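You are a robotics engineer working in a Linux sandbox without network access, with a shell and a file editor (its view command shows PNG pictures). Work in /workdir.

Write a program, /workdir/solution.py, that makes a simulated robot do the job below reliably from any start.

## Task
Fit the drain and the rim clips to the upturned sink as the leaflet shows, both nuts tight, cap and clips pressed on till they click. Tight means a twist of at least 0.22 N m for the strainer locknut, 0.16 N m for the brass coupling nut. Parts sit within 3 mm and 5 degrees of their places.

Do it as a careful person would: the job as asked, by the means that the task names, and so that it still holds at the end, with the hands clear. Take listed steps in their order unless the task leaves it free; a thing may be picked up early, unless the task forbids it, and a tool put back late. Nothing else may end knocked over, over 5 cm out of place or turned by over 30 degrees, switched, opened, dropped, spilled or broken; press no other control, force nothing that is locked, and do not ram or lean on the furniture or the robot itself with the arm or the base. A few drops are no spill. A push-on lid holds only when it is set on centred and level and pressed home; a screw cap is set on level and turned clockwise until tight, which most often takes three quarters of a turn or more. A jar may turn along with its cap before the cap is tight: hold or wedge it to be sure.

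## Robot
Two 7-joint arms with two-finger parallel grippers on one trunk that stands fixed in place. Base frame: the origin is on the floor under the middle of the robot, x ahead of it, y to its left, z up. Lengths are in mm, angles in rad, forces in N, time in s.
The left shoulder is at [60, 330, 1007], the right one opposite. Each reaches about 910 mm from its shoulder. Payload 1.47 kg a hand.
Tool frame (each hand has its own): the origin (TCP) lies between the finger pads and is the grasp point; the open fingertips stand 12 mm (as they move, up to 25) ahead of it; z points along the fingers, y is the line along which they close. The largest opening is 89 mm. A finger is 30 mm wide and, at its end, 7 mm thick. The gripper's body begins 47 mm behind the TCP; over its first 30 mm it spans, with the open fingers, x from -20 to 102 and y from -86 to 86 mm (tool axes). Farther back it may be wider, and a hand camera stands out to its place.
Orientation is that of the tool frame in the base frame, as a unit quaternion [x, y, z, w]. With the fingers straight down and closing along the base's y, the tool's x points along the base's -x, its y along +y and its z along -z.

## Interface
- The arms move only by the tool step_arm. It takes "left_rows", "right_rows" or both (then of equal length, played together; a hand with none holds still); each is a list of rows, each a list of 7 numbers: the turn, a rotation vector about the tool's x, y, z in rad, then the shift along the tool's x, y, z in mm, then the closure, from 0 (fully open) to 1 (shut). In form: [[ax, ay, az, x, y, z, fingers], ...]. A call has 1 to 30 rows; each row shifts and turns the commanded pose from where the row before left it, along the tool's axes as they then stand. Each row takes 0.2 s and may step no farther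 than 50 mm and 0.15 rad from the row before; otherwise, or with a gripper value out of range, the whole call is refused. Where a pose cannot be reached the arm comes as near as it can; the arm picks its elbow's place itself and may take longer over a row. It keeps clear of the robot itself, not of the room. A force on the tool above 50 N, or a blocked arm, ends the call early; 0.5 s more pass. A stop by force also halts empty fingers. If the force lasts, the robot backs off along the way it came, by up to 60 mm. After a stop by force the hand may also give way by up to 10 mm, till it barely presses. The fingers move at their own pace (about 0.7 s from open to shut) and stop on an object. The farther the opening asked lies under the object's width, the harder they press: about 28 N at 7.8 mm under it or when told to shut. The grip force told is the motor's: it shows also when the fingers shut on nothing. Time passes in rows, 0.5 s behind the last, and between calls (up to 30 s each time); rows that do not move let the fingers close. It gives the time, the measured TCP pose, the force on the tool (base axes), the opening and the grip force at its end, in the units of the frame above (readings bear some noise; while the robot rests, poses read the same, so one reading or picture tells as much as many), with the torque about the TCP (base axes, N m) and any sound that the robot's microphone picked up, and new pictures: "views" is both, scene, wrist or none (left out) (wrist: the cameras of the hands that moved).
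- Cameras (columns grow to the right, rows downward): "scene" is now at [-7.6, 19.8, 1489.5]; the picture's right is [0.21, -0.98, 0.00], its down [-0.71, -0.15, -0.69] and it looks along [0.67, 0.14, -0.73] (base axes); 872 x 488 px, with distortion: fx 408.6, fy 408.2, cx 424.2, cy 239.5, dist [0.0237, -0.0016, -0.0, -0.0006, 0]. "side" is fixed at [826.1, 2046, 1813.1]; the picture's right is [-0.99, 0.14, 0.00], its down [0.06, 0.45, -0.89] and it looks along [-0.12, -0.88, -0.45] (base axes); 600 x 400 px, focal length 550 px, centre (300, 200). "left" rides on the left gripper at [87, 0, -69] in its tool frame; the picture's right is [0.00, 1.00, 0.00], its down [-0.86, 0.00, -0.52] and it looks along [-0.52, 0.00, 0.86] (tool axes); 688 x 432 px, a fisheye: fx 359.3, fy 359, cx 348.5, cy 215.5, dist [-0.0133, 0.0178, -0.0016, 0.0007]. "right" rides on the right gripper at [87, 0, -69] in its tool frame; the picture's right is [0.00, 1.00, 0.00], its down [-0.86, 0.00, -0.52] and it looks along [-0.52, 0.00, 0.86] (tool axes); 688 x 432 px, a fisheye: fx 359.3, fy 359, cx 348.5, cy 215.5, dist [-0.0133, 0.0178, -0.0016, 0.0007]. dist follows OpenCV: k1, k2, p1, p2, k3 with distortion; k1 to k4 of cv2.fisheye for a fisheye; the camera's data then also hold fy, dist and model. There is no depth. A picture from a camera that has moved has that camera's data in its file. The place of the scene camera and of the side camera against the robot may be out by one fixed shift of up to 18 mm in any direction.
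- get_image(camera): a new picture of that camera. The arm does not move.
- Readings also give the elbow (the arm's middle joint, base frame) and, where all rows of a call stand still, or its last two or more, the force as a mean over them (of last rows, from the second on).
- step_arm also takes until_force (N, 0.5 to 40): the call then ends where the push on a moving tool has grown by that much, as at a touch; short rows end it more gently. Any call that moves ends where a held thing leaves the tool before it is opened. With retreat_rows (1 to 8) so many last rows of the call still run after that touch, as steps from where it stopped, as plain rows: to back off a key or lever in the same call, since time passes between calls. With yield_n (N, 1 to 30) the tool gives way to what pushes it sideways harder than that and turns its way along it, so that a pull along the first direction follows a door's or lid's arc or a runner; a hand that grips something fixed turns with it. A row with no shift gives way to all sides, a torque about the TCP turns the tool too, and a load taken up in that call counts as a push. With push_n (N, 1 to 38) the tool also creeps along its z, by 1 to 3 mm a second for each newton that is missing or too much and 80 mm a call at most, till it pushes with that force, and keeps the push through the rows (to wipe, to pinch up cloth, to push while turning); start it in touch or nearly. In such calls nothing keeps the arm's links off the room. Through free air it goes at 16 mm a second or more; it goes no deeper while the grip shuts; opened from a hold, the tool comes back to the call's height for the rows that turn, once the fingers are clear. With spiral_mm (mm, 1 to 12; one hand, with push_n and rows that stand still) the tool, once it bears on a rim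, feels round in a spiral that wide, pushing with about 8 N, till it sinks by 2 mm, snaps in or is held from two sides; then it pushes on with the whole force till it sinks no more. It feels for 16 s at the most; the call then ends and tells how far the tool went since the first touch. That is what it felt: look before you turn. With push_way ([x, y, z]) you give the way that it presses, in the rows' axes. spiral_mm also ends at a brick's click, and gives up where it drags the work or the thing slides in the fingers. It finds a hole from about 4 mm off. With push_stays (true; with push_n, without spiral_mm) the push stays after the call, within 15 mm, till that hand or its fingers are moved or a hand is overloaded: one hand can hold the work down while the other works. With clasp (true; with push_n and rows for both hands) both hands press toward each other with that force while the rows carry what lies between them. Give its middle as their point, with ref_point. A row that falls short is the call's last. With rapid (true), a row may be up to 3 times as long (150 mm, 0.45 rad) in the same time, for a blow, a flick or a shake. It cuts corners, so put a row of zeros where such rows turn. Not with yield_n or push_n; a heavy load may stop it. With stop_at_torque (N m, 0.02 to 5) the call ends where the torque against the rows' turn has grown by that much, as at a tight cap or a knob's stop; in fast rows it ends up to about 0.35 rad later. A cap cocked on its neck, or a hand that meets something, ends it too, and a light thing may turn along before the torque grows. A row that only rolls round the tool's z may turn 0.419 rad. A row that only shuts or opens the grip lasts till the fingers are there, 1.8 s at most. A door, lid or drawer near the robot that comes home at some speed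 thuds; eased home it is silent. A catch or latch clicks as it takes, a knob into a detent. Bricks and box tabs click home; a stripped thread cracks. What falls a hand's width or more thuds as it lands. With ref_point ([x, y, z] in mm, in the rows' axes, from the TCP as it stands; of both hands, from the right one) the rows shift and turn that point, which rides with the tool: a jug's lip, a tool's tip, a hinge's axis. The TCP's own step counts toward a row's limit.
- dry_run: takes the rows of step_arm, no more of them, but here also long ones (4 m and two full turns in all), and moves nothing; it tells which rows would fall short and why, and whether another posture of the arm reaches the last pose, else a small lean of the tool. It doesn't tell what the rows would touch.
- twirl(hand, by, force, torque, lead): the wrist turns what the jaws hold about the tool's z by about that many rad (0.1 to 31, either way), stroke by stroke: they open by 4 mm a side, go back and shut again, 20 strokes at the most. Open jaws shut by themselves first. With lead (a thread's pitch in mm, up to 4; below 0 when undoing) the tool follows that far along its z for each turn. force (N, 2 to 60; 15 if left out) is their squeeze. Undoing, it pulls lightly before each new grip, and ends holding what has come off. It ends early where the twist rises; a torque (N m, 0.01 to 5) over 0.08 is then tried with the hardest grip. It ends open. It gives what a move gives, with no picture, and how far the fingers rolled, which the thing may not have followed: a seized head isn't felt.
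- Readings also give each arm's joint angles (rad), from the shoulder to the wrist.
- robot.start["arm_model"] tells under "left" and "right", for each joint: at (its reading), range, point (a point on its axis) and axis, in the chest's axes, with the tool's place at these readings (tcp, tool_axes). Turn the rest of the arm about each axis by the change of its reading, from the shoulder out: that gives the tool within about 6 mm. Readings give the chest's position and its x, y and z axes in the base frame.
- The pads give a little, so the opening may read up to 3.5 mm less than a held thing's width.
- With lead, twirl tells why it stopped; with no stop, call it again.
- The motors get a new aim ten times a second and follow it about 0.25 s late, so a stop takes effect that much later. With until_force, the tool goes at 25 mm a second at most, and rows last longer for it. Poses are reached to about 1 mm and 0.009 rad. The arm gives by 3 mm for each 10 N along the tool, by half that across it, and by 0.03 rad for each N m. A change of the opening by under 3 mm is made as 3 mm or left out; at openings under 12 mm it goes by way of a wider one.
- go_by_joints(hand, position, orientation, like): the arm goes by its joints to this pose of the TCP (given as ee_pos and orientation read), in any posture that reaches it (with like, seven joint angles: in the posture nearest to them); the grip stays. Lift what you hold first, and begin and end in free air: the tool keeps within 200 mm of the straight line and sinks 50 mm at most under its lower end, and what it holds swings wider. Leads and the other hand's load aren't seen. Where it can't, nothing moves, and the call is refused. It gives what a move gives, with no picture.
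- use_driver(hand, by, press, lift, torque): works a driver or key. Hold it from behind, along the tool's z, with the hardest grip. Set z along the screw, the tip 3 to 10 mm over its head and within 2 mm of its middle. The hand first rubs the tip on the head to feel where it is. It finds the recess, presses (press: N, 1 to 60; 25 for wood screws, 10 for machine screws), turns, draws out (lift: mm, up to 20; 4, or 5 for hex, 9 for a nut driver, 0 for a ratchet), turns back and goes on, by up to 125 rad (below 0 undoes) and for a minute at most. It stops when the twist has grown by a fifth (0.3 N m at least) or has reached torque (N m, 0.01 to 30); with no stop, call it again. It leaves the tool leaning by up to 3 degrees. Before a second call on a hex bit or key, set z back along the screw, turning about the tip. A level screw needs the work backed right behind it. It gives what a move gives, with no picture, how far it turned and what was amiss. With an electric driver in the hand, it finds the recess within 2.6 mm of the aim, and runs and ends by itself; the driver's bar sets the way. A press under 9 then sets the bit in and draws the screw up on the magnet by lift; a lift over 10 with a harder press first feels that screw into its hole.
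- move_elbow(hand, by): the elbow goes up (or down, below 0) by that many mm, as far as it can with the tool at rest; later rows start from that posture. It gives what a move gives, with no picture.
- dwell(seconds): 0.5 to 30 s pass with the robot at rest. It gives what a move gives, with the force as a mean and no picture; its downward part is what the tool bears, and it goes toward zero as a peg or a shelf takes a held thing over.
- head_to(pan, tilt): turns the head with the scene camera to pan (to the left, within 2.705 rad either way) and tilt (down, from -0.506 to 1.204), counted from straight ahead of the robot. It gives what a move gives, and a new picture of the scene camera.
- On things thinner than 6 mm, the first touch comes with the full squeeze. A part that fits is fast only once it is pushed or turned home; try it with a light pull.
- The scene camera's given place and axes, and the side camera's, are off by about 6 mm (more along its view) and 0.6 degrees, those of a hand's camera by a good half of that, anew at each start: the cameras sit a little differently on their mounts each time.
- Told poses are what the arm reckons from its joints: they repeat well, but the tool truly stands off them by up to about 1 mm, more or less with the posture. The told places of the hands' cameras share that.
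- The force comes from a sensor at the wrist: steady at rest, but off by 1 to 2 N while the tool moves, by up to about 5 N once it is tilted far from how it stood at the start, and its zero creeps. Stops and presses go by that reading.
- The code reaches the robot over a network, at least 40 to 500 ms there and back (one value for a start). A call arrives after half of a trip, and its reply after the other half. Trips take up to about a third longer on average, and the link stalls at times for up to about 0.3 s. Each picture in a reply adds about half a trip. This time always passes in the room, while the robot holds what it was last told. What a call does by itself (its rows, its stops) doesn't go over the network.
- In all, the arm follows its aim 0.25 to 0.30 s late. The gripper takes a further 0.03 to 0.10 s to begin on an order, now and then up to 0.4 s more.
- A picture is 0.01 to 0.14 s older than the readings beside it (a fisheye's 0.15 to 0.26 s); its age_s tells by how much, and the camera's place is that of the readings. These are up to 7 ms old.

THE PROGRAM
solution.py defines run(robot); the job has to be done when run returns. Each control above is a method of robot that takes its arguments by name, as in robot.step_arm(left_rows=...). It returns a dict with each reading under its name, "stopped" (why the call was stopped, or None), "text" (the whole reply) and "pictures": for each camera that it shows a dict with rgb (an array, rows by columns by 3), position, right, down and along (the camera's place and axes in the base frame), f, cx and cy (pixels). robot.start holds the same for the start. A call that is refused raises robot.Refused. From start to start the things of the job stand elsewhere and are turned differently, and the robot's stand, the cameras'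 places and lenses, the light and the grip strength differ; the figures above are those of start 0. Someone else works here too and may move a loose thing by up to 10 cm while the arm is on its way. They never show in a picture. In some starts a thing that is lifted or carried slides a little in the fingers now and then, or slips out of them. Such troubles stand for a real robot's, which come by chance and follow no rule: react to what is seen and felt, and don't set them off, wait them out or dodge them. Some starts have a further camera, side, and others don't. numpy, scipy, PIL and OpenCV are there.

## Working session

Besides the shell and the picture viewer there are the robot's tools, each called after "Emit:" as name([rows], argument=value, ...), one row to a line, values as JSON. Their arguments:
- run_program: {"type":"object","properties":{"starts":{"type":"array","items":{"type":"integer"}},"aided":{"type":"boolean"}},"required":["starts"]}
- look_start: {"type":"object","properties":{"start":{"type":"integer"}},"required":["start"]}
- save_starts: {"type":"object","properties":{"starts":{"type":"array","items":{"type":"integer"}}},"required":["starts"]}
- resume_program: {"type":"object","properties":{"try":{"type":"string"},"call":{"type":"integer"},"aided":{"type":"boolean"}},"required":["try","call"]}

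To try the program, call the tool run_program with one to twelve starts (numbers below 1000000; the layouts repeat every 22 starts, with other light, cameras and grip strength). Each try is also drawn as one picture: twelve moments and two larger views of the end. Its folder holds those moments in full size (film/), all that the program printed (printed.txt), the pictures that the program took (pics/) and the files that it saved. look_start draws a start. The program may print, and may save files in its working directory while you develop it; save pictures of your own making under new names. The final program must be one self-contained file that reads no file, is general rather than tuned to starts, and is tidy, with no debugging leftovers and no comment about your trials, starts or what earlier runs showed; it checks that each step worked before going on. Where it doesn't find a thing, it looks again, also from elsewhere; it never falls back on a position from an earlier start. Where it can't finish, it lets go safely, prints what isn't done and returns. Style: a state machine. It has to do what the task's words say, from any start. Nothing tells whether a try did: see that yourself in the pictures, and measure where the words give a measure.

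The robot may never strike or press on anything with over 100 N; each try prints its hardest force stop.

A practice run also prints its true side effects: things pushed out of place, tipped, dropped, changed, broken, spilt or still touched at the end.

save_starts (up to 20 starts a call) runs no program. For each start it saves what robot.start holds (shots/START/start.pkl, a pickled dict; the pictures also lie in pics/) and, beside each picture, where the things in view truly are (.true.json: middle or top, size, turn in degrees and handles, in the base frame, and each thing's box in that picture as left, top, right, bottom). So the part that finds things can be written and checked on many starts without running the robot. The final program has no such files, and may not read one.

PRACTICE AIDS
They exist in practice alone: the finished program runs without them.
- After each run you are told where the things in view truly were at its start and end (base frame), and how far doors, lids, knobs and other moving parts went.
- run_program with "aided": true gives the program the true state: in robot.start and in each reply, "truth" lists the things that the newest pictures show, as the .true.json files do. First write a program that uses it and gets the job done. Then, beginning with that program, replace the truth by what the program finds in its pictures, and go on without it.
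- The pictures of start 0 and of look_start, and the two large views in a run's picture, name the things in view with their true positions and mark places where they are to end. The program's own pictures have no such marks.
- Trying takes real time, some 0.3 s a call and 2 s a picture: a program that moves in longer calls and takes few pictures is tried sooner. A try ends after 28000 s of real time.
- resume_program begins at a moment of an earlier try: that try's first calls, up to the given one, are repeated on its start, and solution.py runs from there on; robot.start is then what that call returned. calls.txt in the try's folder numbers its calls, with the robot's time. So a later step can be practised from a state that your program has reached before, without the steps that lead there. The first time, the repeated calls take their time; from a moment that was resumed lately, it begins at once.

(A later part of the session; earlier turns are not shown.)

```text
    truth chrome tailpiece [713.0, 130.0, 943.0] -144.0 3 [904.0, 982.0]



.............................................................................................................................................................................................................................................................................................................................................................................................................................................................................................................................................................................................................................................................................................................................................................................................................................................................................................................................................................................................................................................................................................................................................................................................................................................................................................................................................................................................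...............................................................................................................................................................

start 3: the program ran to its end; ended at 411 s after 120 calls; force stops 0; side effects: none; picture: runs/010_start3/film.png
truly, at the start (base frame, mm): rubber drain gasket middle [590.0, 295.0, 762.0], turned -90.0 degrees; fiber friction ring middle [590.0, 387.0, 761.0], turned -90.0 degrees; flanged tailpiece washer middle [685.0, 387.0, 766.0], turned -90.0 degrees; chrome tailpiece middle [685.0, -135.0, 789.0], turned -90.0 degrees; strainer locknut middle [685.0, 295.0, 766.0], turned -90.0 degrees; brass coupling nut middle [590.0, -227.0, 760.0], turned -90.0 degrees; pipe dust cap middle [769.0, -114.0, 760.0], turned -95.0 degrees; sink rim clip middle [737.0, 474.0, 759.0], turned 35.0 degrees; sink rim clip middle [555.0, 504.0, 759.0], turned 132.0 degrees; sink rim clip middle [762.0, -289.0, 759.0], turned 80.0 degrees; sink rim clip middle [756.0, -177.0, 759.0], turned 154.0 degrees
truly, at the end (base frame, mm): rubber drain gasket middle [710.0, 80.0, 854.0], turned -64.0 degrees; fiber friction ring middle [710.0, 80.0, 857.0], turned 137.0 degrees; flanged tailpiece washer middle [685.0, 387.0, 766.0], turned -90.0 degrees; chrome tailpiece middle [685.0, -135.0, 789.0], turned -90.0 degrees; strainer locknut middle [710.0, 80.0, 865.0], turned 30.0 degrees; brass coupling nut middle [590.0, -227.0, 760.0], turned -90.0 degrees; pipe dust cap middle [769.0, -114.0, 760.0], turned -95.0 degrees; sink rim clip middle [737.0, 474.0, 759.0], turned 35.0 degrees; sink rim clip middle [555.0, 504.0, 759.0], turned 132.0 degrees; sink rim clip middle [762.0, -289.0, 759.0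], turned 80.0 degrees; sink rim clip middle [756.0, -177.0, 759.0], turned 155.0 degrees; upturned bar sink middle [710.0, 80.0, 824.0], turned -91.0 degrees; sink kit board middle [710.0, 80.0, 750.0], turned -90.0 degrees; sink leaflet middle [1063.0, 56.0, 873.0], turned -107.0 degrees
7 
   wind -0.280 torque 0.73 [ 2.4  0.9 -0.6] 59.2 26.9 
   wind -0.312 torque 0.73 [-0.2  1.5 -0.1] 59.2 26.8 
   wind -0.334 torque 0.65 [ 1.9  0.7 -0.3] 59.2 27.6 
   wind -0.383 torque 0.25 [ 0.8  1.  -0.4] 59.2 27.4 
   wind -0.401 torque 0.59 [ 3.1  1.3 -0.5] 59.2 27.0 
   wind -0.431 torque 0.58 [ 4.6  1.2 -0.3] 59.2 27.1 
   wind -0.465 torque 0.44 [ 2.7  1.8 -0.7] 58.9 26.3 
   wind -0.497 torque 0.42 [ 0.5  0.8 -0.2] 58.9 26.0 
   wind -0.530 torque 0.54 [ 1.1  0.6 -0.6] 58.3 25.4 
   wind -0.548 torque 0.79 [ 0.4  0.1 -0.6] 58.3 25.7 
   wind -0.576 torque 0.81 [ 2.3  0.8 -0.3] 58.3 25.0 
   wind -0.603 torque 0.93 [ 2.1  1.3 -0.6] 58.9 26.1 
   wind -0.627 torque 0.90 [ 3.2  1.7 -0.6] 58.9 26.6 
locknut on l p [709.5  79.4 934.3] e [-0.5 -0.6 -0.7] [-0. -2.  0.] f [ 0.   0.2 -0.1] t [-0.03  0.    0.  ] gap 75.3 ff 0.0  T 410.7
    truth rubber drain gasket [710.0, 80.0, 854.0] -64.0 0 [852.0, 856.0]
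    truth strainer locknut [710.0, 80.0, 865.0] 30.0 0 [858.0, 871.0]



............................................................................................................................................................................................................................................................................................................................................................................................................................................................................................................................................................................................................................................................................................................................................................................................................................................................................................................................................................................................................................................................................................................................................................................................................................................................................................................................................................................................................................................................................................................................................................

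start 4: the program ran to its end; ended at 49 s after 28 calls; force stops 0; side effects: none; picture: runs/010_start4/film.png
truly, at the start (base frame, mm): rubber drain gasket middle [590.0, 345.0, 762.0], turned -90.0 degrees; fiber friction ring middle [590.0, 437.0, 761.0], turned -90.0 degrees; flanged tailpiece washer middle [685.0, 437.0, 766.0], turned -90.0 degrees; chrome tailpiece middle [685.0, -85.0, 789.0], turned -90.0 degrees; strainer locknut middle [685.0, 345.0, 766.0], turned -90.0 degrees; brass coupling nut middle [761.0, -160.0, 760.0], turned 178.0 degrees; pipe dust cap middle [590.0, -85.0, 760.0], turned -90.0 degrees; sink rim clip middle [594.0, 570.0, 754.0], turned 90.0 degrees; sink rim clip middle [638.0, 537.0, 759.0], turned 108.0 degrees; sink rim clip middle [662.0, -258.0, 759.0], turned -91.0 degrees; sink rim clip middle [781.0, -101.0, 759.0], turned -54.0 degrees; upturned bar sink middle [710.0, 130.0, 824.0], turned -90.0 degrees; sink kit board middle [710.0, 130.0, 750.0], turned -90.0 degrees
truly, at the end (base frame, mm): rubber drain gasket middle [590.0, 345.0, 762.0], turned -90.0 degrees; fiber friction ring middle [590.0, 437.0, 761.0], turned -90.0 degrees; flanged tailpiece washer middle [685.0, 437.0, 766.0], turned -90.0 degrees; chrome tailpiece middle [685.0, -85.0, 789.0], turned -90.0 degrees; strainer locknut middle [685.0, 345.0, 766.0], turned -90.0 degrees; brass coupling nut middle [761.0, -160.0, 760.0], turned 178.0 degrees; pipe dust cap middle [590.0, -85.0, 760.0], turned -90.0 degrees; sink rim clip middle [594.0, 570.0, 754.0], turned 90.0 degrees; sink rim clip middle [638.0, 537.0, 759.0], turned 108.0 degrees; sink rim clip middle [662.0, -258.0, 759.0], turned -91.0 degrees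; sink rim clip middle [781.0, -101.0, 759.0], turned -54.0 degrees; upturned bar sink middle [710.0, 130.0, 824.0], turned -90.0 degrees; sink kit board middle [710.0, 130.0, 750.0], turned -90.0 degrees
[-0.12 -0.04 -0.04] gap 88.7 ff 0.1  T 20.3
clip l p [506.3 530.7 814.6] e [ 0.06  0.13 -0.1 ] [-2.12  2.91 -0.5 ] f [-1.6  1.9  1.1] t [-0.23 -0.04 -0.28] gap 88.7 ff 0.0  T 23.1
clip l p [588.1 519.1 849.2] e [-0.19 -0.1  -0.47] [3.71 1.18 0.83] f [-0.6  0.6  0.3] t [-0.1  -0.07 -0.03] gap 88.7 ff 0.1  T 27.7
clip l p [547.9 505.  819.5] e [ 0.48  0.43 -0.2 ] [-0.21 -0.08  0.46] f [-1.2  1.7  1.2] t [-0.2   0.   -0.25] gap 88.7 ff 0.1  T 30.7
clip r p [ 609.3 -265.   849.9] e [-0.27 -0.74  0.23] [ 2.64  0.45 -1.51] f [-0.1  0.1  0. ] t [-0.01  0.01  0.  ] gap 88.7 ff 0.2  T 35.4
clip r p [ 566.8 -269.8  819.9] e [ 0.33 -0.39  0.2 ] [ 2.44  2.32 -2.49] f [-0.2 -0.3  0.5] t [0.02 0.06 0.03] gap 88.7 ff 0.2  T 38.2
clip r p [ 730.8 -117.   898.8] e [ 0.91  0.23 -0.86] [ 0.68 -2.   -3.08] f [-0.1 -0.1  0.1] t [0.01 0.   0.  ] gap 88.7 ff 0.1  T 44.1
clip r p [ 665.3 -137.4  861.9] e [ 0.5   0.5  -0.68] [ 0.89 -3.42  0.5 ] f [-0.3 -0.2  0.4] t [0.   0.04 0.  ] gap 88.7 ff 0.1  T 47.9



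............................................................................................................................................................................................................................................................................................................................................................................................................................................................................................................................................................................................................................................................................................................................................................................................................................................................................................................................................................................................................................................................................................................................................................................................................................................................................................................................................................................................................................................................................................................................................................

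start 5: the program crashed; ended at 53 s after 33 calls; force stops 0; side effects: none; picture: runs/010_start5/film.png
truly, at the start (base frame, mm): rubber drain gasket middle [590.0, 395.0, 762.0], turned -90.0 degrees; fiber friction ring middle [590.0, 487.0, 761.0], turned -90.0 degrees; flanged tailpiece washer middle [685.0, 487.0, 766.0], turned -90.0 degrees; chrome tailpiece middle [736.0, -38.0, 789.0], turned 36.0 degrees; strainer locknut middle [685.0, 395.0, 766.0], turned -90.0 degrees; brass coupling nut middle [590.0, -127.0, 760.0], turned -90.0 degrees; pipe dust cap middle [590.0, -35.0, 760.0], turned -90.0 degrees; sink rim clip middle [745.0, 505.0, 759.0], turned 23.0 degrees; sink rim clip middle [630.0, 588.0, 759.0], turned 7.0 degrees; sink rim clip middle [627.0, -240.0, 759.0], turned -170.0 degrees; sink rim clip middle [753.0, -93.0, 759.0], turned 128.0 degrees; upturned bar sink middle [710.0, 180.0, 824.0], turned -90.0 degrees; sink kit board middle [710.0, 180.0, 750.0], turned -90.0 degrees
truly, at the end (base frame, mm): rubber drain gasket middle [590.0, 395.0, 762.0], turned -90.0 degrees; fiber friction ring middle [590.0, 487.0, 761.0], turned -90.0 degrees; flanged tailpiece washer middle [685.0, 487.0, 766.0], turned -90.0 degrees; chrome tailpiece middle [736.0, -38.0, 789.0], turned 36.0 degrees; strainer locknut middle [685.0, 395.0, 766.0], turned -90.0 degrees; brass coupling nut middle [590.0, -127.0, 760.0], turned -90.0 degrees; pipe dust cap middle [590.0, -35.0, 760.0], turned -90.0 degrees; sink rim clip middle [745.0, 505.0, 759.0], turned 23.0 degrees; sink rim clip middle [630.0, 588.0, 759.0], turned 7.0 degrees; sink rim clip middle [627.0, -240.0, 759.0], turned -170.0 degrees; sink rim clip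 middle [753.0, -93.0, 759.0], turned 128.0 degrees; upturned bar sink middle [710.0, 180.0, 824.0], turned -90.0 degrees; sink kit board middle [710.0, 180.0, 750.0], turned -90.0 degrees
..............................................................................................................................................................................................................................................................................................................................................................................................................................................................................................................................................................................................................................................................................................................................................................................................................................................................................................................................................................
Traceback (most recent call last):
  File "solution.py", line 265, in run
    if job: B.L.go([560,400,1000]); B.R.go([560,-200,1000]); print('=====JOB'); job()
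                                                                                ~~~^^
  File "solution.py", line 263, in <lambda>
    (419,491):lambda:tube(B,180,(0,-1.5),(-0.7,1.5),'spiral',False) if 0 else shape(B),(479,416):lambda:clip(B,130,60,5,True),(332,323):lambda:clip(B,130,60,5,False),(379,264):lambda:tube(B,80,(0,-1.5),(-0.7,1.5),'spiral',False)}.get(k)
                                                                              ~~~~~^^^
  File "solution.py", line 256, in shape
    if az==0 and g==0: B.jgo(L,*aim([530,0,1070],-90,90+24,260))
                       ~~~~~^^^^^^^^^^^^^^^^^^^^^^^^^^^^^^^^^^^^
  File "solution.py", line 102, in jgo
    a.read(s.r.go_by_joints(hand=a.h,position=[float(v) for v in p],orientation=Rot.from_matrix(R).as_quat().tolist(),like=[float(v) for v in q]))
           ~~~~~~~~~~~~~~~~^^^^^^^^^^^^^^^^^^^^^^^^^^^^^^^^^^^^^^^^^^^^^^^^^^^^^^^^^^^^^^^^^^^^^^^^^^^^^^^^^^^^^^^^^^^^^^^^^^^^^^^^^^^^^^^^^^^^^^
Refused: it found no way there; nothing moved

start 7: the program ran to its end; ended at 112 s after 81 calls; force stops 0; side effects: none; picture: runs/010_start7/film.png
truly, at the start (base frame, mm): rubber drain gasket middle [590.0, 345.0, 762.0], turned -90.0 degrees; fiber friction ring middle [590.0, 437.0, 761.0], turned -90.0 degrees; flanged tailpiece washer middle [685.0, 437.0, 766.0], turned -90.0 degrees; chrome tailpiece middle [761.0, -115.0, 789.0], turned 142.0 degrees; strainer locknut middle [685.0, 345.0, 766.0], turned -90.0 degrees; brass coupling nut middle [590.0, -177.0, 760.0], turned -90.0 degrees; pipe dust cap middle [590.0, -85.0, 760.0], turned -90.0 degrees; sink rim clip middle [732.0, 426.0, 759.0], turned -159.0 degrees; sink rim clip middle [698.0, 561.0, 759.0], turned 101.0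 degrees; sink rim clip middle [751.0, -214.0, 759.0], turned 168.0 degrees; sink rim clip middle [685.0, -177.0, 773.0], turned -90.0 degrees; upturned bar sink middle [710.0, 130.0, 824.0], turned -90.0 degrees
truly, at the end (base frame, mm): rubber drain gasket middle [590.0, 345.0, 762.0], turned -90.0 degrees; fiber friction ring middle [590.0, 437.0, 761.0], turned -90.0 degrees; flanged tailpiece washer middle [685.0, 437.0, 766.0], turned -90.0 degrees; chrome tailpiece middle [752.0, -71.0, 772.0], turned -160.0 degrees; strainer locknut middle [685.0, 345.0, 766.0], turned -90.0 degrees; brass coupling nut middle [590.0, -177.0, 760.0], turned -90.0 degrees; pipe dust cap middle [590.0, -85.0, 760.0], turned -90.0 degrees; sink rim clip middle [733.0, 426.0, 759.0], turned -159.0 degrees; sink rim clip middle [698.0, 561.0, 759.0], turned 101.0 degrees; sink rim clip middle [751.0, -215.0, 759.0], turned 168.0 degrees; sink rim clip middle [773.0, -5.0, 776.0], turned -89.0 degrees; upturned bar sink middle [710.0, 130.0, 824.0], turned -90.0 degrees; sink kit board middle [710.0, 130.0, 750.0], turned -90.0 degrees; sink leaflet middle [1055.0, 148.0, 873.0], turned -93.0 degrees
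1.56  -0.74 -12.  ] [ 2.79 -7.71 -0.31] 
   press [ 0.  -0.1 -0.3] [-2.7 -1.  13.9] [ -2.43  -0.96 -15.  ] [ 2.79 -7.71 -0.31] 
   press [ 0.1 -0.2 -0.3] [-1.9 -0.9 16.1] [ -3.24  -1.18 -18.  ] [ 5.68 -4.67  1.22] 
   press [ 0.   0.  -0.3] [-1.6 -0.9 18.7] [ -3.89  -1.29 -21.  ] [ 0.15 -5.93 -1.36] 
   press [ 0.   0.  -0.4] [-4.  -1.8 22.2] [ -4.37  -1.56 -24.  ] [ 2.79 -7.71 -0.31] 
   press [ 0.2 -0.1 -0.4] [-1.2 -0.4 23.6] [ -5.57  -2.1  -27.  ] [ 5.28 -0.09  3.47] 
   press [ 0.1  0.  -0.4] [-3.5 -2.1 27. ] [ -6.09  -2.14 -30.  ] [ 2.63 -3.78  2.58] 
   press [ 0.1  0.  -0.4] [-3.1 -1.3 29.3] [ -7.22  -2.77 -33.  ] [ 0.87 -4.42  1.93] 
   press [0.7 0.1 0.1] [-0.3 -0.3  1.9] [0.7 0.1 0.1] [  2.37 -10.6    3.62] 
end r p [766.6  -7.6 869.3] e [-0.2 -0.2 -0.8] [-0.83  3.2  -0.98] f [0.2 0.  0.1] t [0.   0.03 0.02] gap 88.8 ff 0.1  T 111.6
    truth sink rim clip [773.0, -5.0, 776.0] -89.0 0 [755.0, 797.0]
    truth upturned bar sink [710.0, 130.0, 824.0] -90.0 0 [752.0, 897.0]



.........................................................................................................................................................................................................................................................................................................................................................................................................................................................................................................................................................................................................................................................................................................................................................................................................................................................................................................................................................................................................................................................................................................................................................................................................................................................................................................................................................................................................................................................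...................................................................................................

start 8: the program ran to its end; ended at 122 s after 75 calls; force stops 0; side effects: none; picture: runs/010_start8/film.png
truly, at the start (base frame, mm): rubber drain gasket middle [590.0, 295.0, 762.0], turned -90.0 degrees; fiber friction ring middle [590.0, 387.0, 761.0], turned -90.0 degrees; flanged tailpiece washer middle [685.0, 387.0, 766.0], turned -90.0 degrees; chrome tailpiece middle [738.0, -175.0, 789.0], turned -33.0 degrees; strainer locknut middle [685.0, 295.0, 766.0], turned -90.0 degrees; brass coupling nut middle [590.0, -227.0, 760.0], turned -90.0 degrees; pipe dust cap middle [590.0, -135.0, 760.0], turned -90.0 degrees; sink rim clip middle [647.0, 460.0, 759.0], turned -51.0 degrees; sink rim clip middle [704.0, 451.0, 759.0], turned -147.0 degrees; sink rim clip middle [561.0, -337.0, 759.0], turned -4.0 degrees; sink rim clip middle [735.0, -100.0, 759.0], turned 138.0 degrees
truly, at the end (base frame, mm): rubber drain gasket middle [590.0, 295.0, 762.0], turned -90.0 degrees; fiber friction ring middle [590.0, 387.0, 761.0], turned -90.0 degrees; flanged tailpiece washer middle [707.0, 79.0, 900.0], turned -89.0 degrees; chrome tailpiece middle [671.0, -162.0, 772.0], turned -102.0 degrees; strainer locknut middle [685.0, 295.0, 766.0], turned -90.0 degrees; brass coupling nut middle [590.0, -227.0, 760.0], turned -90.0 degrees; pipe dust cap middle [590.0, -135.0, 760.0], turned -90.0 degrees; sink rim clip middle [647.0, 460.0, 759.0], turned -52.0 degrees; sink rim clip middle [704.0, 451.0, 759.0], turned -148.0 degrees; sink rim clip middle [561.0, -337.0, 759.0], turned -4.0 degrees; sink rim clip middle [735.0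, -100.0, 759.0], turned 138.0 degrees; upturned bar sink middle [708.0, 79.0, 824.0], turned -90.0 degrees; sink kit board middle [710.0, 80.0, 750.0], turned -90.0 degrees
03] gap 38.1 ff 27.3  T 101.5
over tail r p [698.3  72.8 970.1] e [ 0.82  0.52 -0.7 ] [-4.21 -1.97 -1.18] f [-0.4 -0.1 -0.5] t [ 0.09  0.   -0.05] gap 26.1 ff 0.1  T 110.4
    truth flanged tailpiece washer [707.0, 79.0, 900.0] -89.0 0 [894.0, 906.0]
    truth chrome tailpiece [671.0, -162.0, 772.0] -102.0 91 [743.0, 801.0]
tail bottom [ -1.34   1.76 896.7 ]
   press [ 0.  -0.1 -2.9] [0.1 0.1 0.1] [-0.22 -0.52 -3.4 ] [0. 0. 0.] 
   press [-0.2  0.  -6.3] [-0.1  0.   0. ] [-0.19 -0.41 -6.4 ] [0. 0. 0.] 
   press [ 0.1  0.  -9.3] [ 0.  -0.2  0.2] [-0.06 -0.41 -9.4 ] [-0.68 -0.29 -2.52] 
   press [  0.    0.  -12.5] [ 0.2  0.  -0.1] [ -0.14  -0.47 -12.4 ] [-0.68 -0.29 -2.52] 
tail bottom [ -1.34   1.86 884.2 ]
tail on r p [697.7  72.9 943.8] e [0.  0.1 0.1] [0. 0. 0.] f [-0.4 -0.3 -0.3] t [ 0.09  0.02 -0.03] gap 62.1 ff 0.0  T 119.1
    truth flanged tailpiece washer [707.0, 79.0, 900.0] -89.0 0 [894.0, 906.0]
    truth chrome tailpiece [671.0, -162.0, 772.0] -102.0 91 [743.0, 801.0]



...........................................................................................................................................................................................................................................................................................................................................................................................................................................................................................................................................................................................................................................................................................................................................................................................................................................................................................................................................................................................................................................................................................................................................................................................................................................................................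.................................................................................................................................................................................................................................................................................

start 13: the program ran to its end; ended at 58 s after 28 calls; force stops 0; side effects: none; picture: runs/010_start13/film.png
truly, at the start (base frame, mm): rubber drain gasket middle [590.0, 295.0, 762.0], turned -90.0 degrees; fiber friction ring middle [590.0, 387.0, 761.0], turned -90.0 degrees; flanged tailpiece washer middle [685.0, 387.0, 766.0], turned -90.0 degrees; chrome tailpiece middle [762.0, -241.0, 789.0], turned -33.0 degrees; strainer locknut middle [685.0, 295.0, 766.0], turned -90.0 degrees; brass coupling nut middle [590.0, -227.0, 760.0], turned -90.0 degrees; pipe dust cap middle [590.0, -135.0, 760.0], turned -90.0 degrees; sink rim clip middle [768.0, 356.0, 759.0], turned 157.0 degrees; sink rim clip middle [768.0, 282.0, 759.0], turned -10.0 degrees; sink rim clip middle [659.0, -313.0, 759.0], turned -5.0 degrees; sink rim clip middle [751.0, -137.0, 759.0], turned -47.0 degrees; upturned bar sink middle [710.0, 80.0, 824.0], turned -90.0 degrees
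truly, at the end (base frame, mm): rubber drain gasket middle [590.0, 295.0, 762.0], turned -90.0 degrees; fiber friction ring middle [590.0, 387.0, 761.0], turned -90.0 degrees; flanged tailpiece washer middle [685.0, 387.0, 766.0], turned -90.0 degrees; chrome tailpiece middle [762.0, -241.0, 789.0], turned -33.0 degrees; strainer locknut middle [685.0, 295.0, 766.0], turned -90.0 degrees; brass coupling nut middle [590.0, -227.0, 760.0], turned -90.0 degrees; pipe dust cap middle [590.0, -135.0, 760.0], turned -90.0 degrees; sink rim clip middle [768.0, 356.0, 759.0], turned 157.0 degrees; sink rim clip middle [768.0, 282.0, 759.0], turned -10.0 degrees; sink rim clip middle [659.0, -313.0, 759.0], turned -5.0 degrees; sink rim clip middle [751.0, -137.0, 759.0], turned -47.0 degrees; upturned bar sink middle [710.0, 80.0, 824.0], turned -90.0 degrees; sink kit board middle [710.0, 80.0, 750.0], turned -90.0 degrees
 t [ 0.09 -0.11  0.03] gap 88.8 ff 0.1  T 23.6
clip l p [646.1 351.7 863.1] e [-0.07  0.19  0.52] [1.04 4.03 4.31] f [-1.6 -0.6 -0.4] t [ 0.06 -0.18  0.06] gap 88.8 ff 0.0  T 27.2
clip l p [715.3 285.8 899.7] e [0.8  0.18 0.04] [ 2.53 -1.31  0.54] f [-0.9 -0.4 -0.3] t [ 0.05 -0.13  0.03] gap 88.8 ff 0.0  T 32.4
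clip l p [646.5 290.3 862.6] e [0.14 0.07 0.02] [-2.41  1.4  -1.36] f [-1.8 -0.6 -0.3] t [ 0.05 -0.18  0.08] gap 88.8 ff 0.0  T 36.0
clip r p [ 605.9 -314.7  850. ] e [-0.32 -0.19  0.33] [1.31 0.75 2.49] f [ 0.1 -0.2  0. ] t [0.01 0.01 0.01] gap 88.8 ff 0.0  T 41.2
clip r p [ 562.9 -316.3  819.1] e [ 0.07 -0.55 -0.6 ] [ 1.34 -0.44 -0.8 ] f [ 0.3 -0.8 -0.5] t [ 0.07 -0.07  0.08] gap 88.8 ff 0.1  T 44.7
clip r p [ 699.1 -151.7  899.6] e [-0.25 -0.27 -0.06] [ 1.43 -3.    0.95] f [-0.2 -0.4  0.1] t [ 0.04 -0.03  0.01] gap 88.8 ff 0.0  T 52.7
clip r p [ 633.3 -169.8  862.5] e [-0.29  0.02 -0.08] [-3.63  0.54 -0.69] f [ 0.3 -0.6 -0.3] t [ 0.06 -0.03  0.07] gap 88.8 ff 0.0  T 56.5



............................................................................................................................................................................................................................................................................................................................................................................................................................................................................................................................................................................................................................................................................................................................................................................................................................................................................................................................................................................................................................................................................................................................................................................................................................................................................................................................................................................................................................................................................................................................................................

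start 15: the program ran to its end; ended at 94 s after 66 calls; force stops 0; side effects: none; picture: runs/010_start15/film.png
truly, at the start (base frame, mm): rubber drain gasket middle [590.0, 345.0, 762.0], turned -90.0 degrees; fiber friction ring middle [590.0, 437.0, 761.0], turned -90.0 degrees; flanged tailpiece washer middle [685.0, 437.0, 766.0], turned -90.0 degrees; chrome tailpiece middle [685.0, -85.0, 789.0], turned -90.0 degrees; strainer locknut middle [685.0, 345.0, 766.0], turned -90.0 degrees; brass coupling nut middle [590.0, -177.0, 760.0], turned -90.0 degrees; pipe dust cap middle [746.0, -173.0, 760.0], turned -153.0 degrees; sink rim clip middle [559.0, 540.0, 759.0], turned -88.0 degrees; sink rim clip middle [754.0, 336.0, 759.0], turned -178.0 degrees; sink rim clip middle [628.0, -248.0, 759.0], turned 114.0 degrees; sink rim clip middle [685.0, -177.0, 773.0], turned -90.0 degrees; upturned bar sink middle [710.0, 130.0, 824.0], turned -90.0 degrees
truly, at the end (base frame, mm): rubber drain gasket middle [590.0, 345.0, 762.0], turned -90.0 degrees; fiber friction ring middle [590.0, 437.0, 761.0], turned -90.0 degrees; flanged tailpiece washer middle [685.0, 437.0, 766.0], turned -90.0 degrees; chrome tailpiece middle [679.0, -86.0, 789.0], turned -86.0 degrees; strainer locknut middle [685.0, 345.0, 766.0], turned -90.0 degrees; brass coupling nut middle [590.0, -177.0, 760.0], turned -90.0 degrees; pipe dust cap middle [746.0, -173.0, 760.0], turned -153.0 degrees; sink rim clip middle [559.0, 540.0, 759.0], turned -88.0 degrees; sink rim clip middle [754.0, 336.0, 759.0], turned -178.0 degrees; sink rim clip middle [628.0, -248.0, 759.0], turned 114.0 degrees; sink rim clip middle [768.0, -5.0, 776.0], turned -90.0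 degrees; upturned bar sink middle [709.0, 131.0, 824.0], turned -90.0 degrees; sink kit board middle [710.0, 130.0, 750.0], turned -90.0 degrees; sink leaflet middle [1023.0, 239.0, 873.0], turned -95.0 degrees
ress [ 0.8  0.  -0.9] [ 0.2 -0.7 18.7] [ -4.99  -0.68 -21.  ] [ 2.56 -2.72  1.85] 
   press [ 0.7  0.  -0.9] [ 0.5 -0.9 21.9] [ -5.57  -0.89 -24.  ] [ 0.71 -3.21 -0.16] 
   press [ 0.7 -0.1 -1. ] [-0.9 -0.7 24.8] [ -5.98  -1.16 -27.  ] [ 5.11 -1.24 -0.49] 
   press [ 0.7 -0.2 -1. ] [-0.6 -0.7 27.8] [ -6.81  -1.29 -30.  ] [ 8.93 -5.16  0.71] 
   press [ 0.7 -0.2 -1. ] [-1.3 -1.1 31.6] [ -7.55  -1.34 -33.  ] [ 8.32 -0.53 -1.57] 
   press [ 1.4 -0.4 -2.8] [ 5.1  0.6 29.8] [ -8.5   -1.51 -36.  ] [-6.59 15.16 -9.5 ] snap
left r p [766.6 -27.5 832. ] e [-0.5 -0.6 -0.1] [-0.83  2.35 -0.06] f [ 0.   0.  -0.1] t [ 0.02  0.   -0.01] gap 44.9 ff 0.0  T 88.7
    truth sink rim clip [768.0, -5.0, 776.0] -90.0 0 [755.0, 797.0]
end r p [765.9 -27.5 876.6] e [-0.7  0.  -0.4] [-0.83  2.35 -0.06] f [-0.2  0.1 -0.1] t [ 0.02 -0.01 -0.03] gap 88.9 ff 0.0  T 93.7
    truth sink rim clip [768.0, -5.0, 776.0] -90.0 0 [755.0, 797.0]
    truth upturned bar sink [709.0, 131.0, 824.0] -90.0 0 [752.0, 897.0]



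............................................................................................................................................................................................................................................................................................................................................................................................................................................................................................................................................................................................................................................................................................................................................................................................................................................................................................................................................................................................................................................................................................................................................................................................................................................................................................................................................................................................................................................................................................................................................................

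start 18: the program ran to its end; ended at 44 s after 28 calls; force stops 0; side effects: none; picture: runs/010_start18/film.png
truly, at the start (base frame, mm): rubber drain gasket middle [590.0, 345.0, 762.0], turned -90.0 degrees; fiber friction ring middle [590.0, 437.0, 761.0], turned -90.0 degrees; flanged tailpiece washer middle [685.0, 437.0, 766.0], turned -90.0 degrees; chrome tailpiece middle [719.0, -65.0, 789.0], turned -162.0 degrees; strainer locknut middle [685.0, 345.0, 766.0], turned -90.0 degrees; brass coupling nut middle [590.0, -177.0, 760.0], turned -90.0 degrees; pipe dust cap middle [782.0, -60.0, 760.0], turned -178.0 degrees; sink rim clip middle [693.0, 554.0, 759.0], turned 129.0 degrees; sink rim clip middle [627.0, 576.0, 752.0], turned 90.0 degrees; sink rim clip middle [534.0, -211.0, 752.0], turned -173.0 degrees; sink rim clip middle [731.0, -156.0, 759.0], turned -41.0 degrees
truly, at the end (base frame, mm): rubber drain gasket middle [590.0, 345.0, 762.0], turned -90.0 degrees; fiber friction ring middle [590.0, 437.0, 761.0], turned -90.0 degrees; flanged tailpiece washer middle [685.0, 437.0, 766.0], turned -90.0 degrees; chrome tailpiece middle [719.0, -65.0, 789.0], turned -162.0 degrees; strainer locknut middle [685.0, 345.0, 766.0], turned -90.0 degrees; brass coupling nut middle [590.0, -177.0, 760.0], turned -90.0 degrees; pipe dust cap middle [782.0, -60.0, 760.0], turned -178.0 degrees; sink rim clip middle [693.0, 554.0, 759.0], turned 129.0 degrees; sink rim clip middle [627.0, 576.0, 752.0], turned 90.0 degrees; sink rim clip middle [534.0, -211.0, 752.0], turned -173.0 degrees; sink rim clip middle [731.0, -156.0, 759.0], turned -41.0 degrees; upturned bar sink middle [710.0, 130.0, 824.0], turned -90.0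 degrees; sink kit board middle [710.0, 130.0, 750.0], turned -90.0 degrees; teal cloth middle [914.0, 673.0, 757.0], its own corners [[804.0, 647.0, 741.0], [900.0, 660.0, 741.0], [999.0, 776.0, 758.0], [893.0, 607.0, 741.0]], 25% lying open
  0. ] t [ 0.04 -0.01  0.01] gap 88.8 ff 0.0  T 17.7
clip l p [602.2 521.7 820.1] e [-0.1  -0.21  0.4 ] [ 0.23 -1.8  -4.83] f [ 0.1 -0.2  0.3] t [-0.01  0.04  0.02] gap 88.8 ff 0.0  T 20.5
clip l p [578.6 555.1 842.9] e [0.04 0.12 0.23] [-0.17  1.84 -0.78] f [ 0.2 -0.3  0.3] t [0.03 0.05 0.01] gap 88.8 ff 0.1  T 24.8
clip l p [539.  537.9 812.2] e [ 0.26  0.19 -0.5 ] [ 3.57  3.23 -2.9 ] f [ 0.  -0.4  0.3] t [0.01 0.03 0.03] gap 88.8 ff 0.1  T 27.5
clip r p [ 483.  -224.2  842.4] e [ 0.22 -0.34 -0.27] [ 2.58 -3.97 -5.31] f [0.4 0.1 0.6] t [-0.02  0.08  0.01] gap 88.8 ff 0.1  T 32.1
clip r p [ 440.9 -234.4  812.3] e [ 0.21  0.03 -0.4 ] [ 2.15  1.37 -2.99] f [0.2 0.1 0.2] t [-0.01  0.02  0.02] gap 88.8 ff 0.1  T 34.8
clip r p [ 679.6 -169.4  899.5] e [ 0.51  0.06 -0.16] [-0.05 -0.36 -3.27] f [-0.4  0.2  0.5] t [-0.04 -0.04 -0.01] gap 88.8 ff 0.0  T 39.4
clip r p [ 638.3 -180.1  819.7] e [0.43 0.05 0.  ] [-2.54  1.64 -1.61] f [0.3 0.4 0.4] t [-0.04  0.05 -0.02] gap 88.8 ff 0.2  T 42.3



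............................................................................................................................................................................................................................................................................................................................................................................................................................................................................................................................................................................................................................................................................................................................................................................................................................................................................................................................................................................................................................................................................................................................................................................................................................................................................................................................................................................................................................................................................................................................................................

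start 21: the program ran to its end; ended at 49 s after 28 calls; force stops 0; side effects: none; picture: runs/010_start21/film.png
truly, at the start (base frame, mm): rubber drain gasket middle [590.0, 345.0, 762.0], turned -90.0 degrees; fiber friction ring middle [590.0, 437.0, 761.0], turned -90.0 degrees; flanged tailpiece washer middle [685.0, 437.0, 766.0], turned -90.0 degrees; chrome tailpiece middle [685.0, -85.0, 789.0], turned -90.0 degrees; strainer locknut middle [685.0, 345.0, 766.0], turned -90.0 degrees; brass coupling nut middle [781.0, -112.0, 760.0], turned -25.0 degrees; pipe dust cap middle [590.0, -85.0, 760.0], turned -90.0 degrees; sink rim clip middle [714.0, 490.0, 759.0], turned -28.0 degrees; sink rim clip middle [730.0, 572.0, 753.0], turned 90.0 degrees; sink rim clip middle [552.0, -254.0, 759.0], turned 149.0 degrees; sink rim clip middle [705.0, -155.0, 759.0], turned -124.0 degrees; upturned bar sink middle [710.0, 130.0, 824.0], turned -90.0 degrees; sink kit board middle [710.0, 130.0, 750.0], turned -90.0 degrees
truly, at the end (base frame, mm): rubber drain gasket middle [590.0, 345.0, 762.0], turned -90.0 degrees; fiber friction ring middle [590.0, 437.0, 761.0], turned -90.0 degrees; flanged tailpiece washer middle [685.0, 437.0, 766.0], turned -90.0 degrees; chrome tailpiece middle [685.0, -85.0, 789.0], turned -90.0 degrees; strainer locknut middle [685.0, 345.0, 766.0], turned -90.0 degrees; brass coupling nut middle [781.0, -112.0, 760.0], turned -25.0 degrees; pipe dust cap middle [590.0, -85.0, 760.0], turned -90.0 degrees; sink rim clip middle [714.0, 490.0, 759.0], turned -28.0 degrees; sink rim clip middle [730.0, 572.0, 753.0], turned 90.0 degrees; sink rim clip middle [552.0, -254.0, 759.0], turned 149.0 degrees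; sink rim clip middle [705.0, -155.0, 759.0], turned -124.0 degrees; teal cloth middle [914.0, 674.0, 757.0], its own corners [[804.0, 647.0, 741.0], [900.0, 660.0, 741.0], [999.0, 777.0, 758.0], [893.0, 607.0, 741.0]], 25% lying open; upturned bar sink middle [710.0, 130.0, 824.0], turned -90.0 degrees; sink kit board middle [710.0, 130.0, 750.0], turned -90.0 degrees
.01  0.01] gap 88.9 ff 0.1  T 21.0
clip l p [621.3 467.4 819.5] e [ 0.75  0.25 -0.2 ] [ 0.72 -1.52  2.34] f [-0.3 -0.1 -0.9] t [ 0.03 -0.12  0.03] gap 88.9 ff 0.0  T 23.8
clip l p [680.3 554.6 843.5] e [-0.03  0.53 -0.17] [-2.48  0.1  -1.25] f [ 0.1  0.1 -0.4] t [ 0.   -0.02  0.01] gap 88.9 ff 0.1  T 28.0
clip l p [639.9 540.  813.5] e [ 0.39  0.68 -0.2 ] [ 1.09 -2.59  0.54] f [-0.1 -0.2 -0.8] t [ 0.05 -0.09  0.04] gap 88.9 ff 0.1  T 30.8
clip r p [ 499.9 -261.8  849.8] e [0.09 0.25 0.13] [-2.54 -2.72 -1.93] f [ 0.   0.1 -0.1] t [-0.02  0.    0.  ] gap 88.9 ff 0.1  T 35.4
clip r p [ 457.3 -268.8  819.5] e [ 0.38 -0.13 -0.2 ] [-2.64  1.05  3.5 ] f [-0.2  0.2  0. ] t [-0.02  0.   -0.02] gap 88.9 ff 0.1  T 38.2
clip r p [ 654.  -169.6  899.5] e [ 0.76 -0.56 -0.16] [ 2.81 -0.41  0.71] f [-0.2  0.4 -0.1] t [-0.06 -0.04 -0.02] gap 88.9 ff 0.2  T 44.4
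clip r p [ 587.9 -187.   863. ] e [ 0.56 -0.09  0.42] [-0.89  0.92  1.74] f [-0.3  0.5  0.1] t [-0.04  0.01 -0.05] gap 88.9 ff 0.0  T 47.5



............................................................................................................................................................................................................................................................................................................................................................................................................................................................................................................................................................................................................................................................................................................................................................................................................................................................................................................................................................................................................................................................................................................................................................................................................................................................................................................................................................................................................................................................................................................................................................
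```

```bash
cd /workdir; cat > dev/pr.sh <<'E'
#!/bin/bash
sed -n '/=====JOB/,$p' runs/$1/printed.txt | grep -v '^\.\.\.\.\|^$\|rim clip' | sed 's/\[ */[/g; s/  */ /g' | sed -E 's/ e \[[^]]*\] \[[^]]*\]//; s/ t \[[^]]*\]//' | cut -c1-${2:-150}
E
chmod +x dev/pr.sh; echo S0; dev/pr.sh 010_start0 | grep -v "wind\|^pre\|^grip" | head -40;  echo S3; dev/pr.sh 010_start3 | grep -v "^pre\|^grip" | head -50
```

```text
S0
=====JOB
over gasket l p [709.8 155.9 934.3] f [-0.2 -0.1 -0.4] gap 8.2 ff 27.4 T 40.4
gasket dropped l p [709.3 130.5 940.1] f [-0.3 -0.1 -0.4] gap 53.1 ff 0.1 T 46.7
 truth rubber drain gasket [710.0, 131.0, 875.0] -89.0 3 [871.0, 879.0]
tips 876.9868983750249
 > stopped in row 5 (left hand): the force on the tool changed by as much as was asked; the commanded pose now lies on the row's line, as far along as
gasket pushed l p [710.1 129.8 930.1] f [-0.2 -0.1 -0.3] gap 53.1 ff 0.2 T 54.1
 truth rubber drain gasket [710.0, 131.0, 875.0] -89.0 1 [872.0, 877.0]
tips 877.0868983750249
 > stopped in row 4 (left hand): the force on the tool changed by as much as was asked; the commanded pose now lies on the row's line, as far along as
gasket pushed l p [709.5 129.8 929.5] f [-0.4 0. -0.1] gap 53.1 ff 0.1 T 63.6
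 truth rubber drain gasket [711.0, 131.0, 874.0] -89.0 1 [872.0, 877.0]
over fiber l p [710.6 130.7 924. ] f [-0.4 0.3 -0.8] gap 60.1 ff 23.5 T 83.3
bottom 878.461796628689
fiber on l p [709.9 130.2 935.4] f [-0.5 -0.1 -0.3] gap 74.9 ff 0.0 T 89.9
 truth rubber drain gasket [711.0, 131.0, 874.0] -89.0 0 [872.0, 877.0]
 truth fiber friction ring [710.0, 131.0, 878.0] -89.0 0 [876.0, 879.0]
over locknut l p [711.1 130.8 928.8] f [-0.6 0.1 -1. ] gap 59.1 ff 26.8 T 109.4
bottom 879.0500246305478
twirl l p [710.2 130. 902.4] f [-0.5 -0.2 -0.7] gap 73.6 ff 0.0 T 153.2
 > fingers rolled: 12.008
 > strokes: 5
twirl l p [709.5 131.8 903. ] f [-0.3 -0.5 -0.3] gap 73.6 ff 0.1 T 202.4
 > fingers rolled: 12.008
 > strokes: 5
twirl l p [707.2 131.8 906.4] f [-0.4 -0.7 -0.7] gap 74.2 ff 0.1 T 252.2
 > fingers rolled: 12.008
 > strokes: 5
twirl l p [706.4 131.7 913.6] f [-0.1 -0.6 -0.6] gap 73.9 ff 0.1 STOP T 309.6
 > fingers rolled: 11.188
 > strokes: 7
 > stopped: the twist at the wrist rose to the torque asked for
twirled l p [706.5 131.8 913.7] f [0. -0.7 -0.7] gap 49.2 ff 0.0 T 311.5
 truth rubber drain gasket [710.0, 131.0, 872.0] -101.0 4 [867.0, 876.0]
 truth fiber friction ring [710.0, 132.0, 875.0] 87.0 4 [871.0, 879.0]
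 truth strainer locknut [710.0, 133.0, 883.0] 64.0 4 [874.0, 892.0]
locknut on l p [709.9 130.3 935.4] f [-0.2 -0.6 -0.9] gap 74.9 ff 0.1 T 345.4
 truth rubber drain gasket [710.0, 130.0, 872.0] -101.0 4 [867.0, 876.0]
 truth strainer locknut [709.0, 132.0, 883.0] 64.0 4 [874.0, 892.0]
S3
=====JOB
over gasket l p [709.8 106.2 934. ] f [0.1 0. 0. ] gap 8.4 ff 27.9 T 75.8
gasket dropped l p [710.3 80. 939.7] f [0. 0. 0.] gap 53.3 ff 0.1 T 82.3
 truth rubber drain gasket [710.0, 79.0, 874.0] -91.0 1 [872.0, 877.0]
tips 875.2868983750249
 > stopped in row 5 (left hand): the force on the tool changed by as much as was asked; the commanded pose now lies on the row's line, as far along as
gasket pushed l p [710. 79.5 929.7] f [0. 0.2 -0.2] gap 53.3 ff 0.1 T 89.9
 truth rubber drain gasket [711.0, 79.0, 873.0] -91.0 0 [871.0, 875.0]
tips 873.9868983750249
 > stopped in row 5 (left hand): the force on the tool changed by as much as was asked; the commanded pose now lies on the row's line, as far along as
gasket pushed l p [709.8 79.8 930.8] f [-0.2 -0.1 0.2] gap 53.3 ff 0.0 T 99.6
 truth rubber drain gasket [711.0, 79.0, 871.0] -91.0 0 [869.0, 874.0]
over fiber l p [710.7 80.7 924. ] f [-0.1 0.2 -0.4] gap 60.1 ff 23.9 T 122.7
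bottom 874.3617966286889
fiber on l p [710.2 79.9 934.9] f [0. -0.1 0. ] gap 74.7 ff 0.1 T 129.8
 truth rubber drain gasket [711.0, 79.0, 871.0] -91.0 2 [868.0, 874.0]
 truth fiber friction ring [711.0, 81.0, 874.0] -90.0 2 [872.0, 877.0]
over locknut l p [711.3 81.2 929.5] f [-0.2 0.2 -0.5] gap 59.2 ff 26.4 T 150.5
bottom 873.8500246305478
twirl l p [710.3 80.1 894.6] f [0.1 0. -0.1] gap 73.5 ff 0.0 T 196.0
 > fingers rolled: 12.008
 > strokes: 5
twirl l p [711.1 81. 891.2] f [0.3 0. -0.1] gap 73.5 ff 0.2 T 251.1
 > fingers rolled: 12.008
 > strokes: 5
twirl l p [710.1 79.6 889.1] f [-0.2 -0.3 0.3] gap 73.2 ff 0.1 T 305.5
 > fingers rolled: 12.008
 > strokes: 5
twirl l p [710.2 80.1 883.5] f [0. 0. 0.2] gap 73.5 ff 0.1 T 359.4
 > fingers rolled: 12.008
 > strokes: 5
twirl l p [709.8 80.1 883.2] f [0. -0.2 0.2] gap 72.8 ff 0.0 STOP T 371.7
 > fingers rolled: 0.175
 > strokes: 2
 > stopped: the twist at the wrist rose to the torque asked for
twirled l p [709.7 80. 883.2] f [-3. -0.4 1.7] gap 58.3 ff 25.0 T 373.4
 truth rubber drain gasket [710.0, 79.0, 854.0] -62.0 0 [852.0, 856.0]
 truth fiber friction ring [710.0, 79.0, 857.0] 140.0 0 [856.0, 858.0]
 truth strainer locknut [710.0, 79.0, 865.0] 39.0 0 [858.0, 871.0]
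 wind -0.016 torque 0.60 [-0.9 -0.8 -0.5] 58.3 25.9 
 wind -0.044 torque 0.53 [-1.6 -0.7 0.6] 58.3 25.3 
 wind -0.073 torque 0.65 [2.9 0.4 -0.6] 58.3 25.0 
 wind -0.097 torque 0.68 [-1.8 0.9 -0.2] 58.3 25.5 
 wind -0.126 torque 0.73 [2.7 0.6 -0.4] 58.3 25.3 
 wind -0.158 torque 0.63 [-1.9 -0.4 -0.4] 58.3 25.5 
 wind -0.188 torque 0.79 [1.9 1.6 -0.3] 58.9 26.1 
 wind -0.215 torque 0.89 [1.2 0.2 -0.4] 58.9 26.9 
 wind -0.245 torque 0.83 [1.1 0.6 -0.5] 59.2 26.7 
 wind -0.280 torque 0.73 [2.4 0.9 -0.6] 59.2 26.9 
 wind -0.312 torque 0.73 [-0.2 1.5 -0.1] 59.2 26.8 
```

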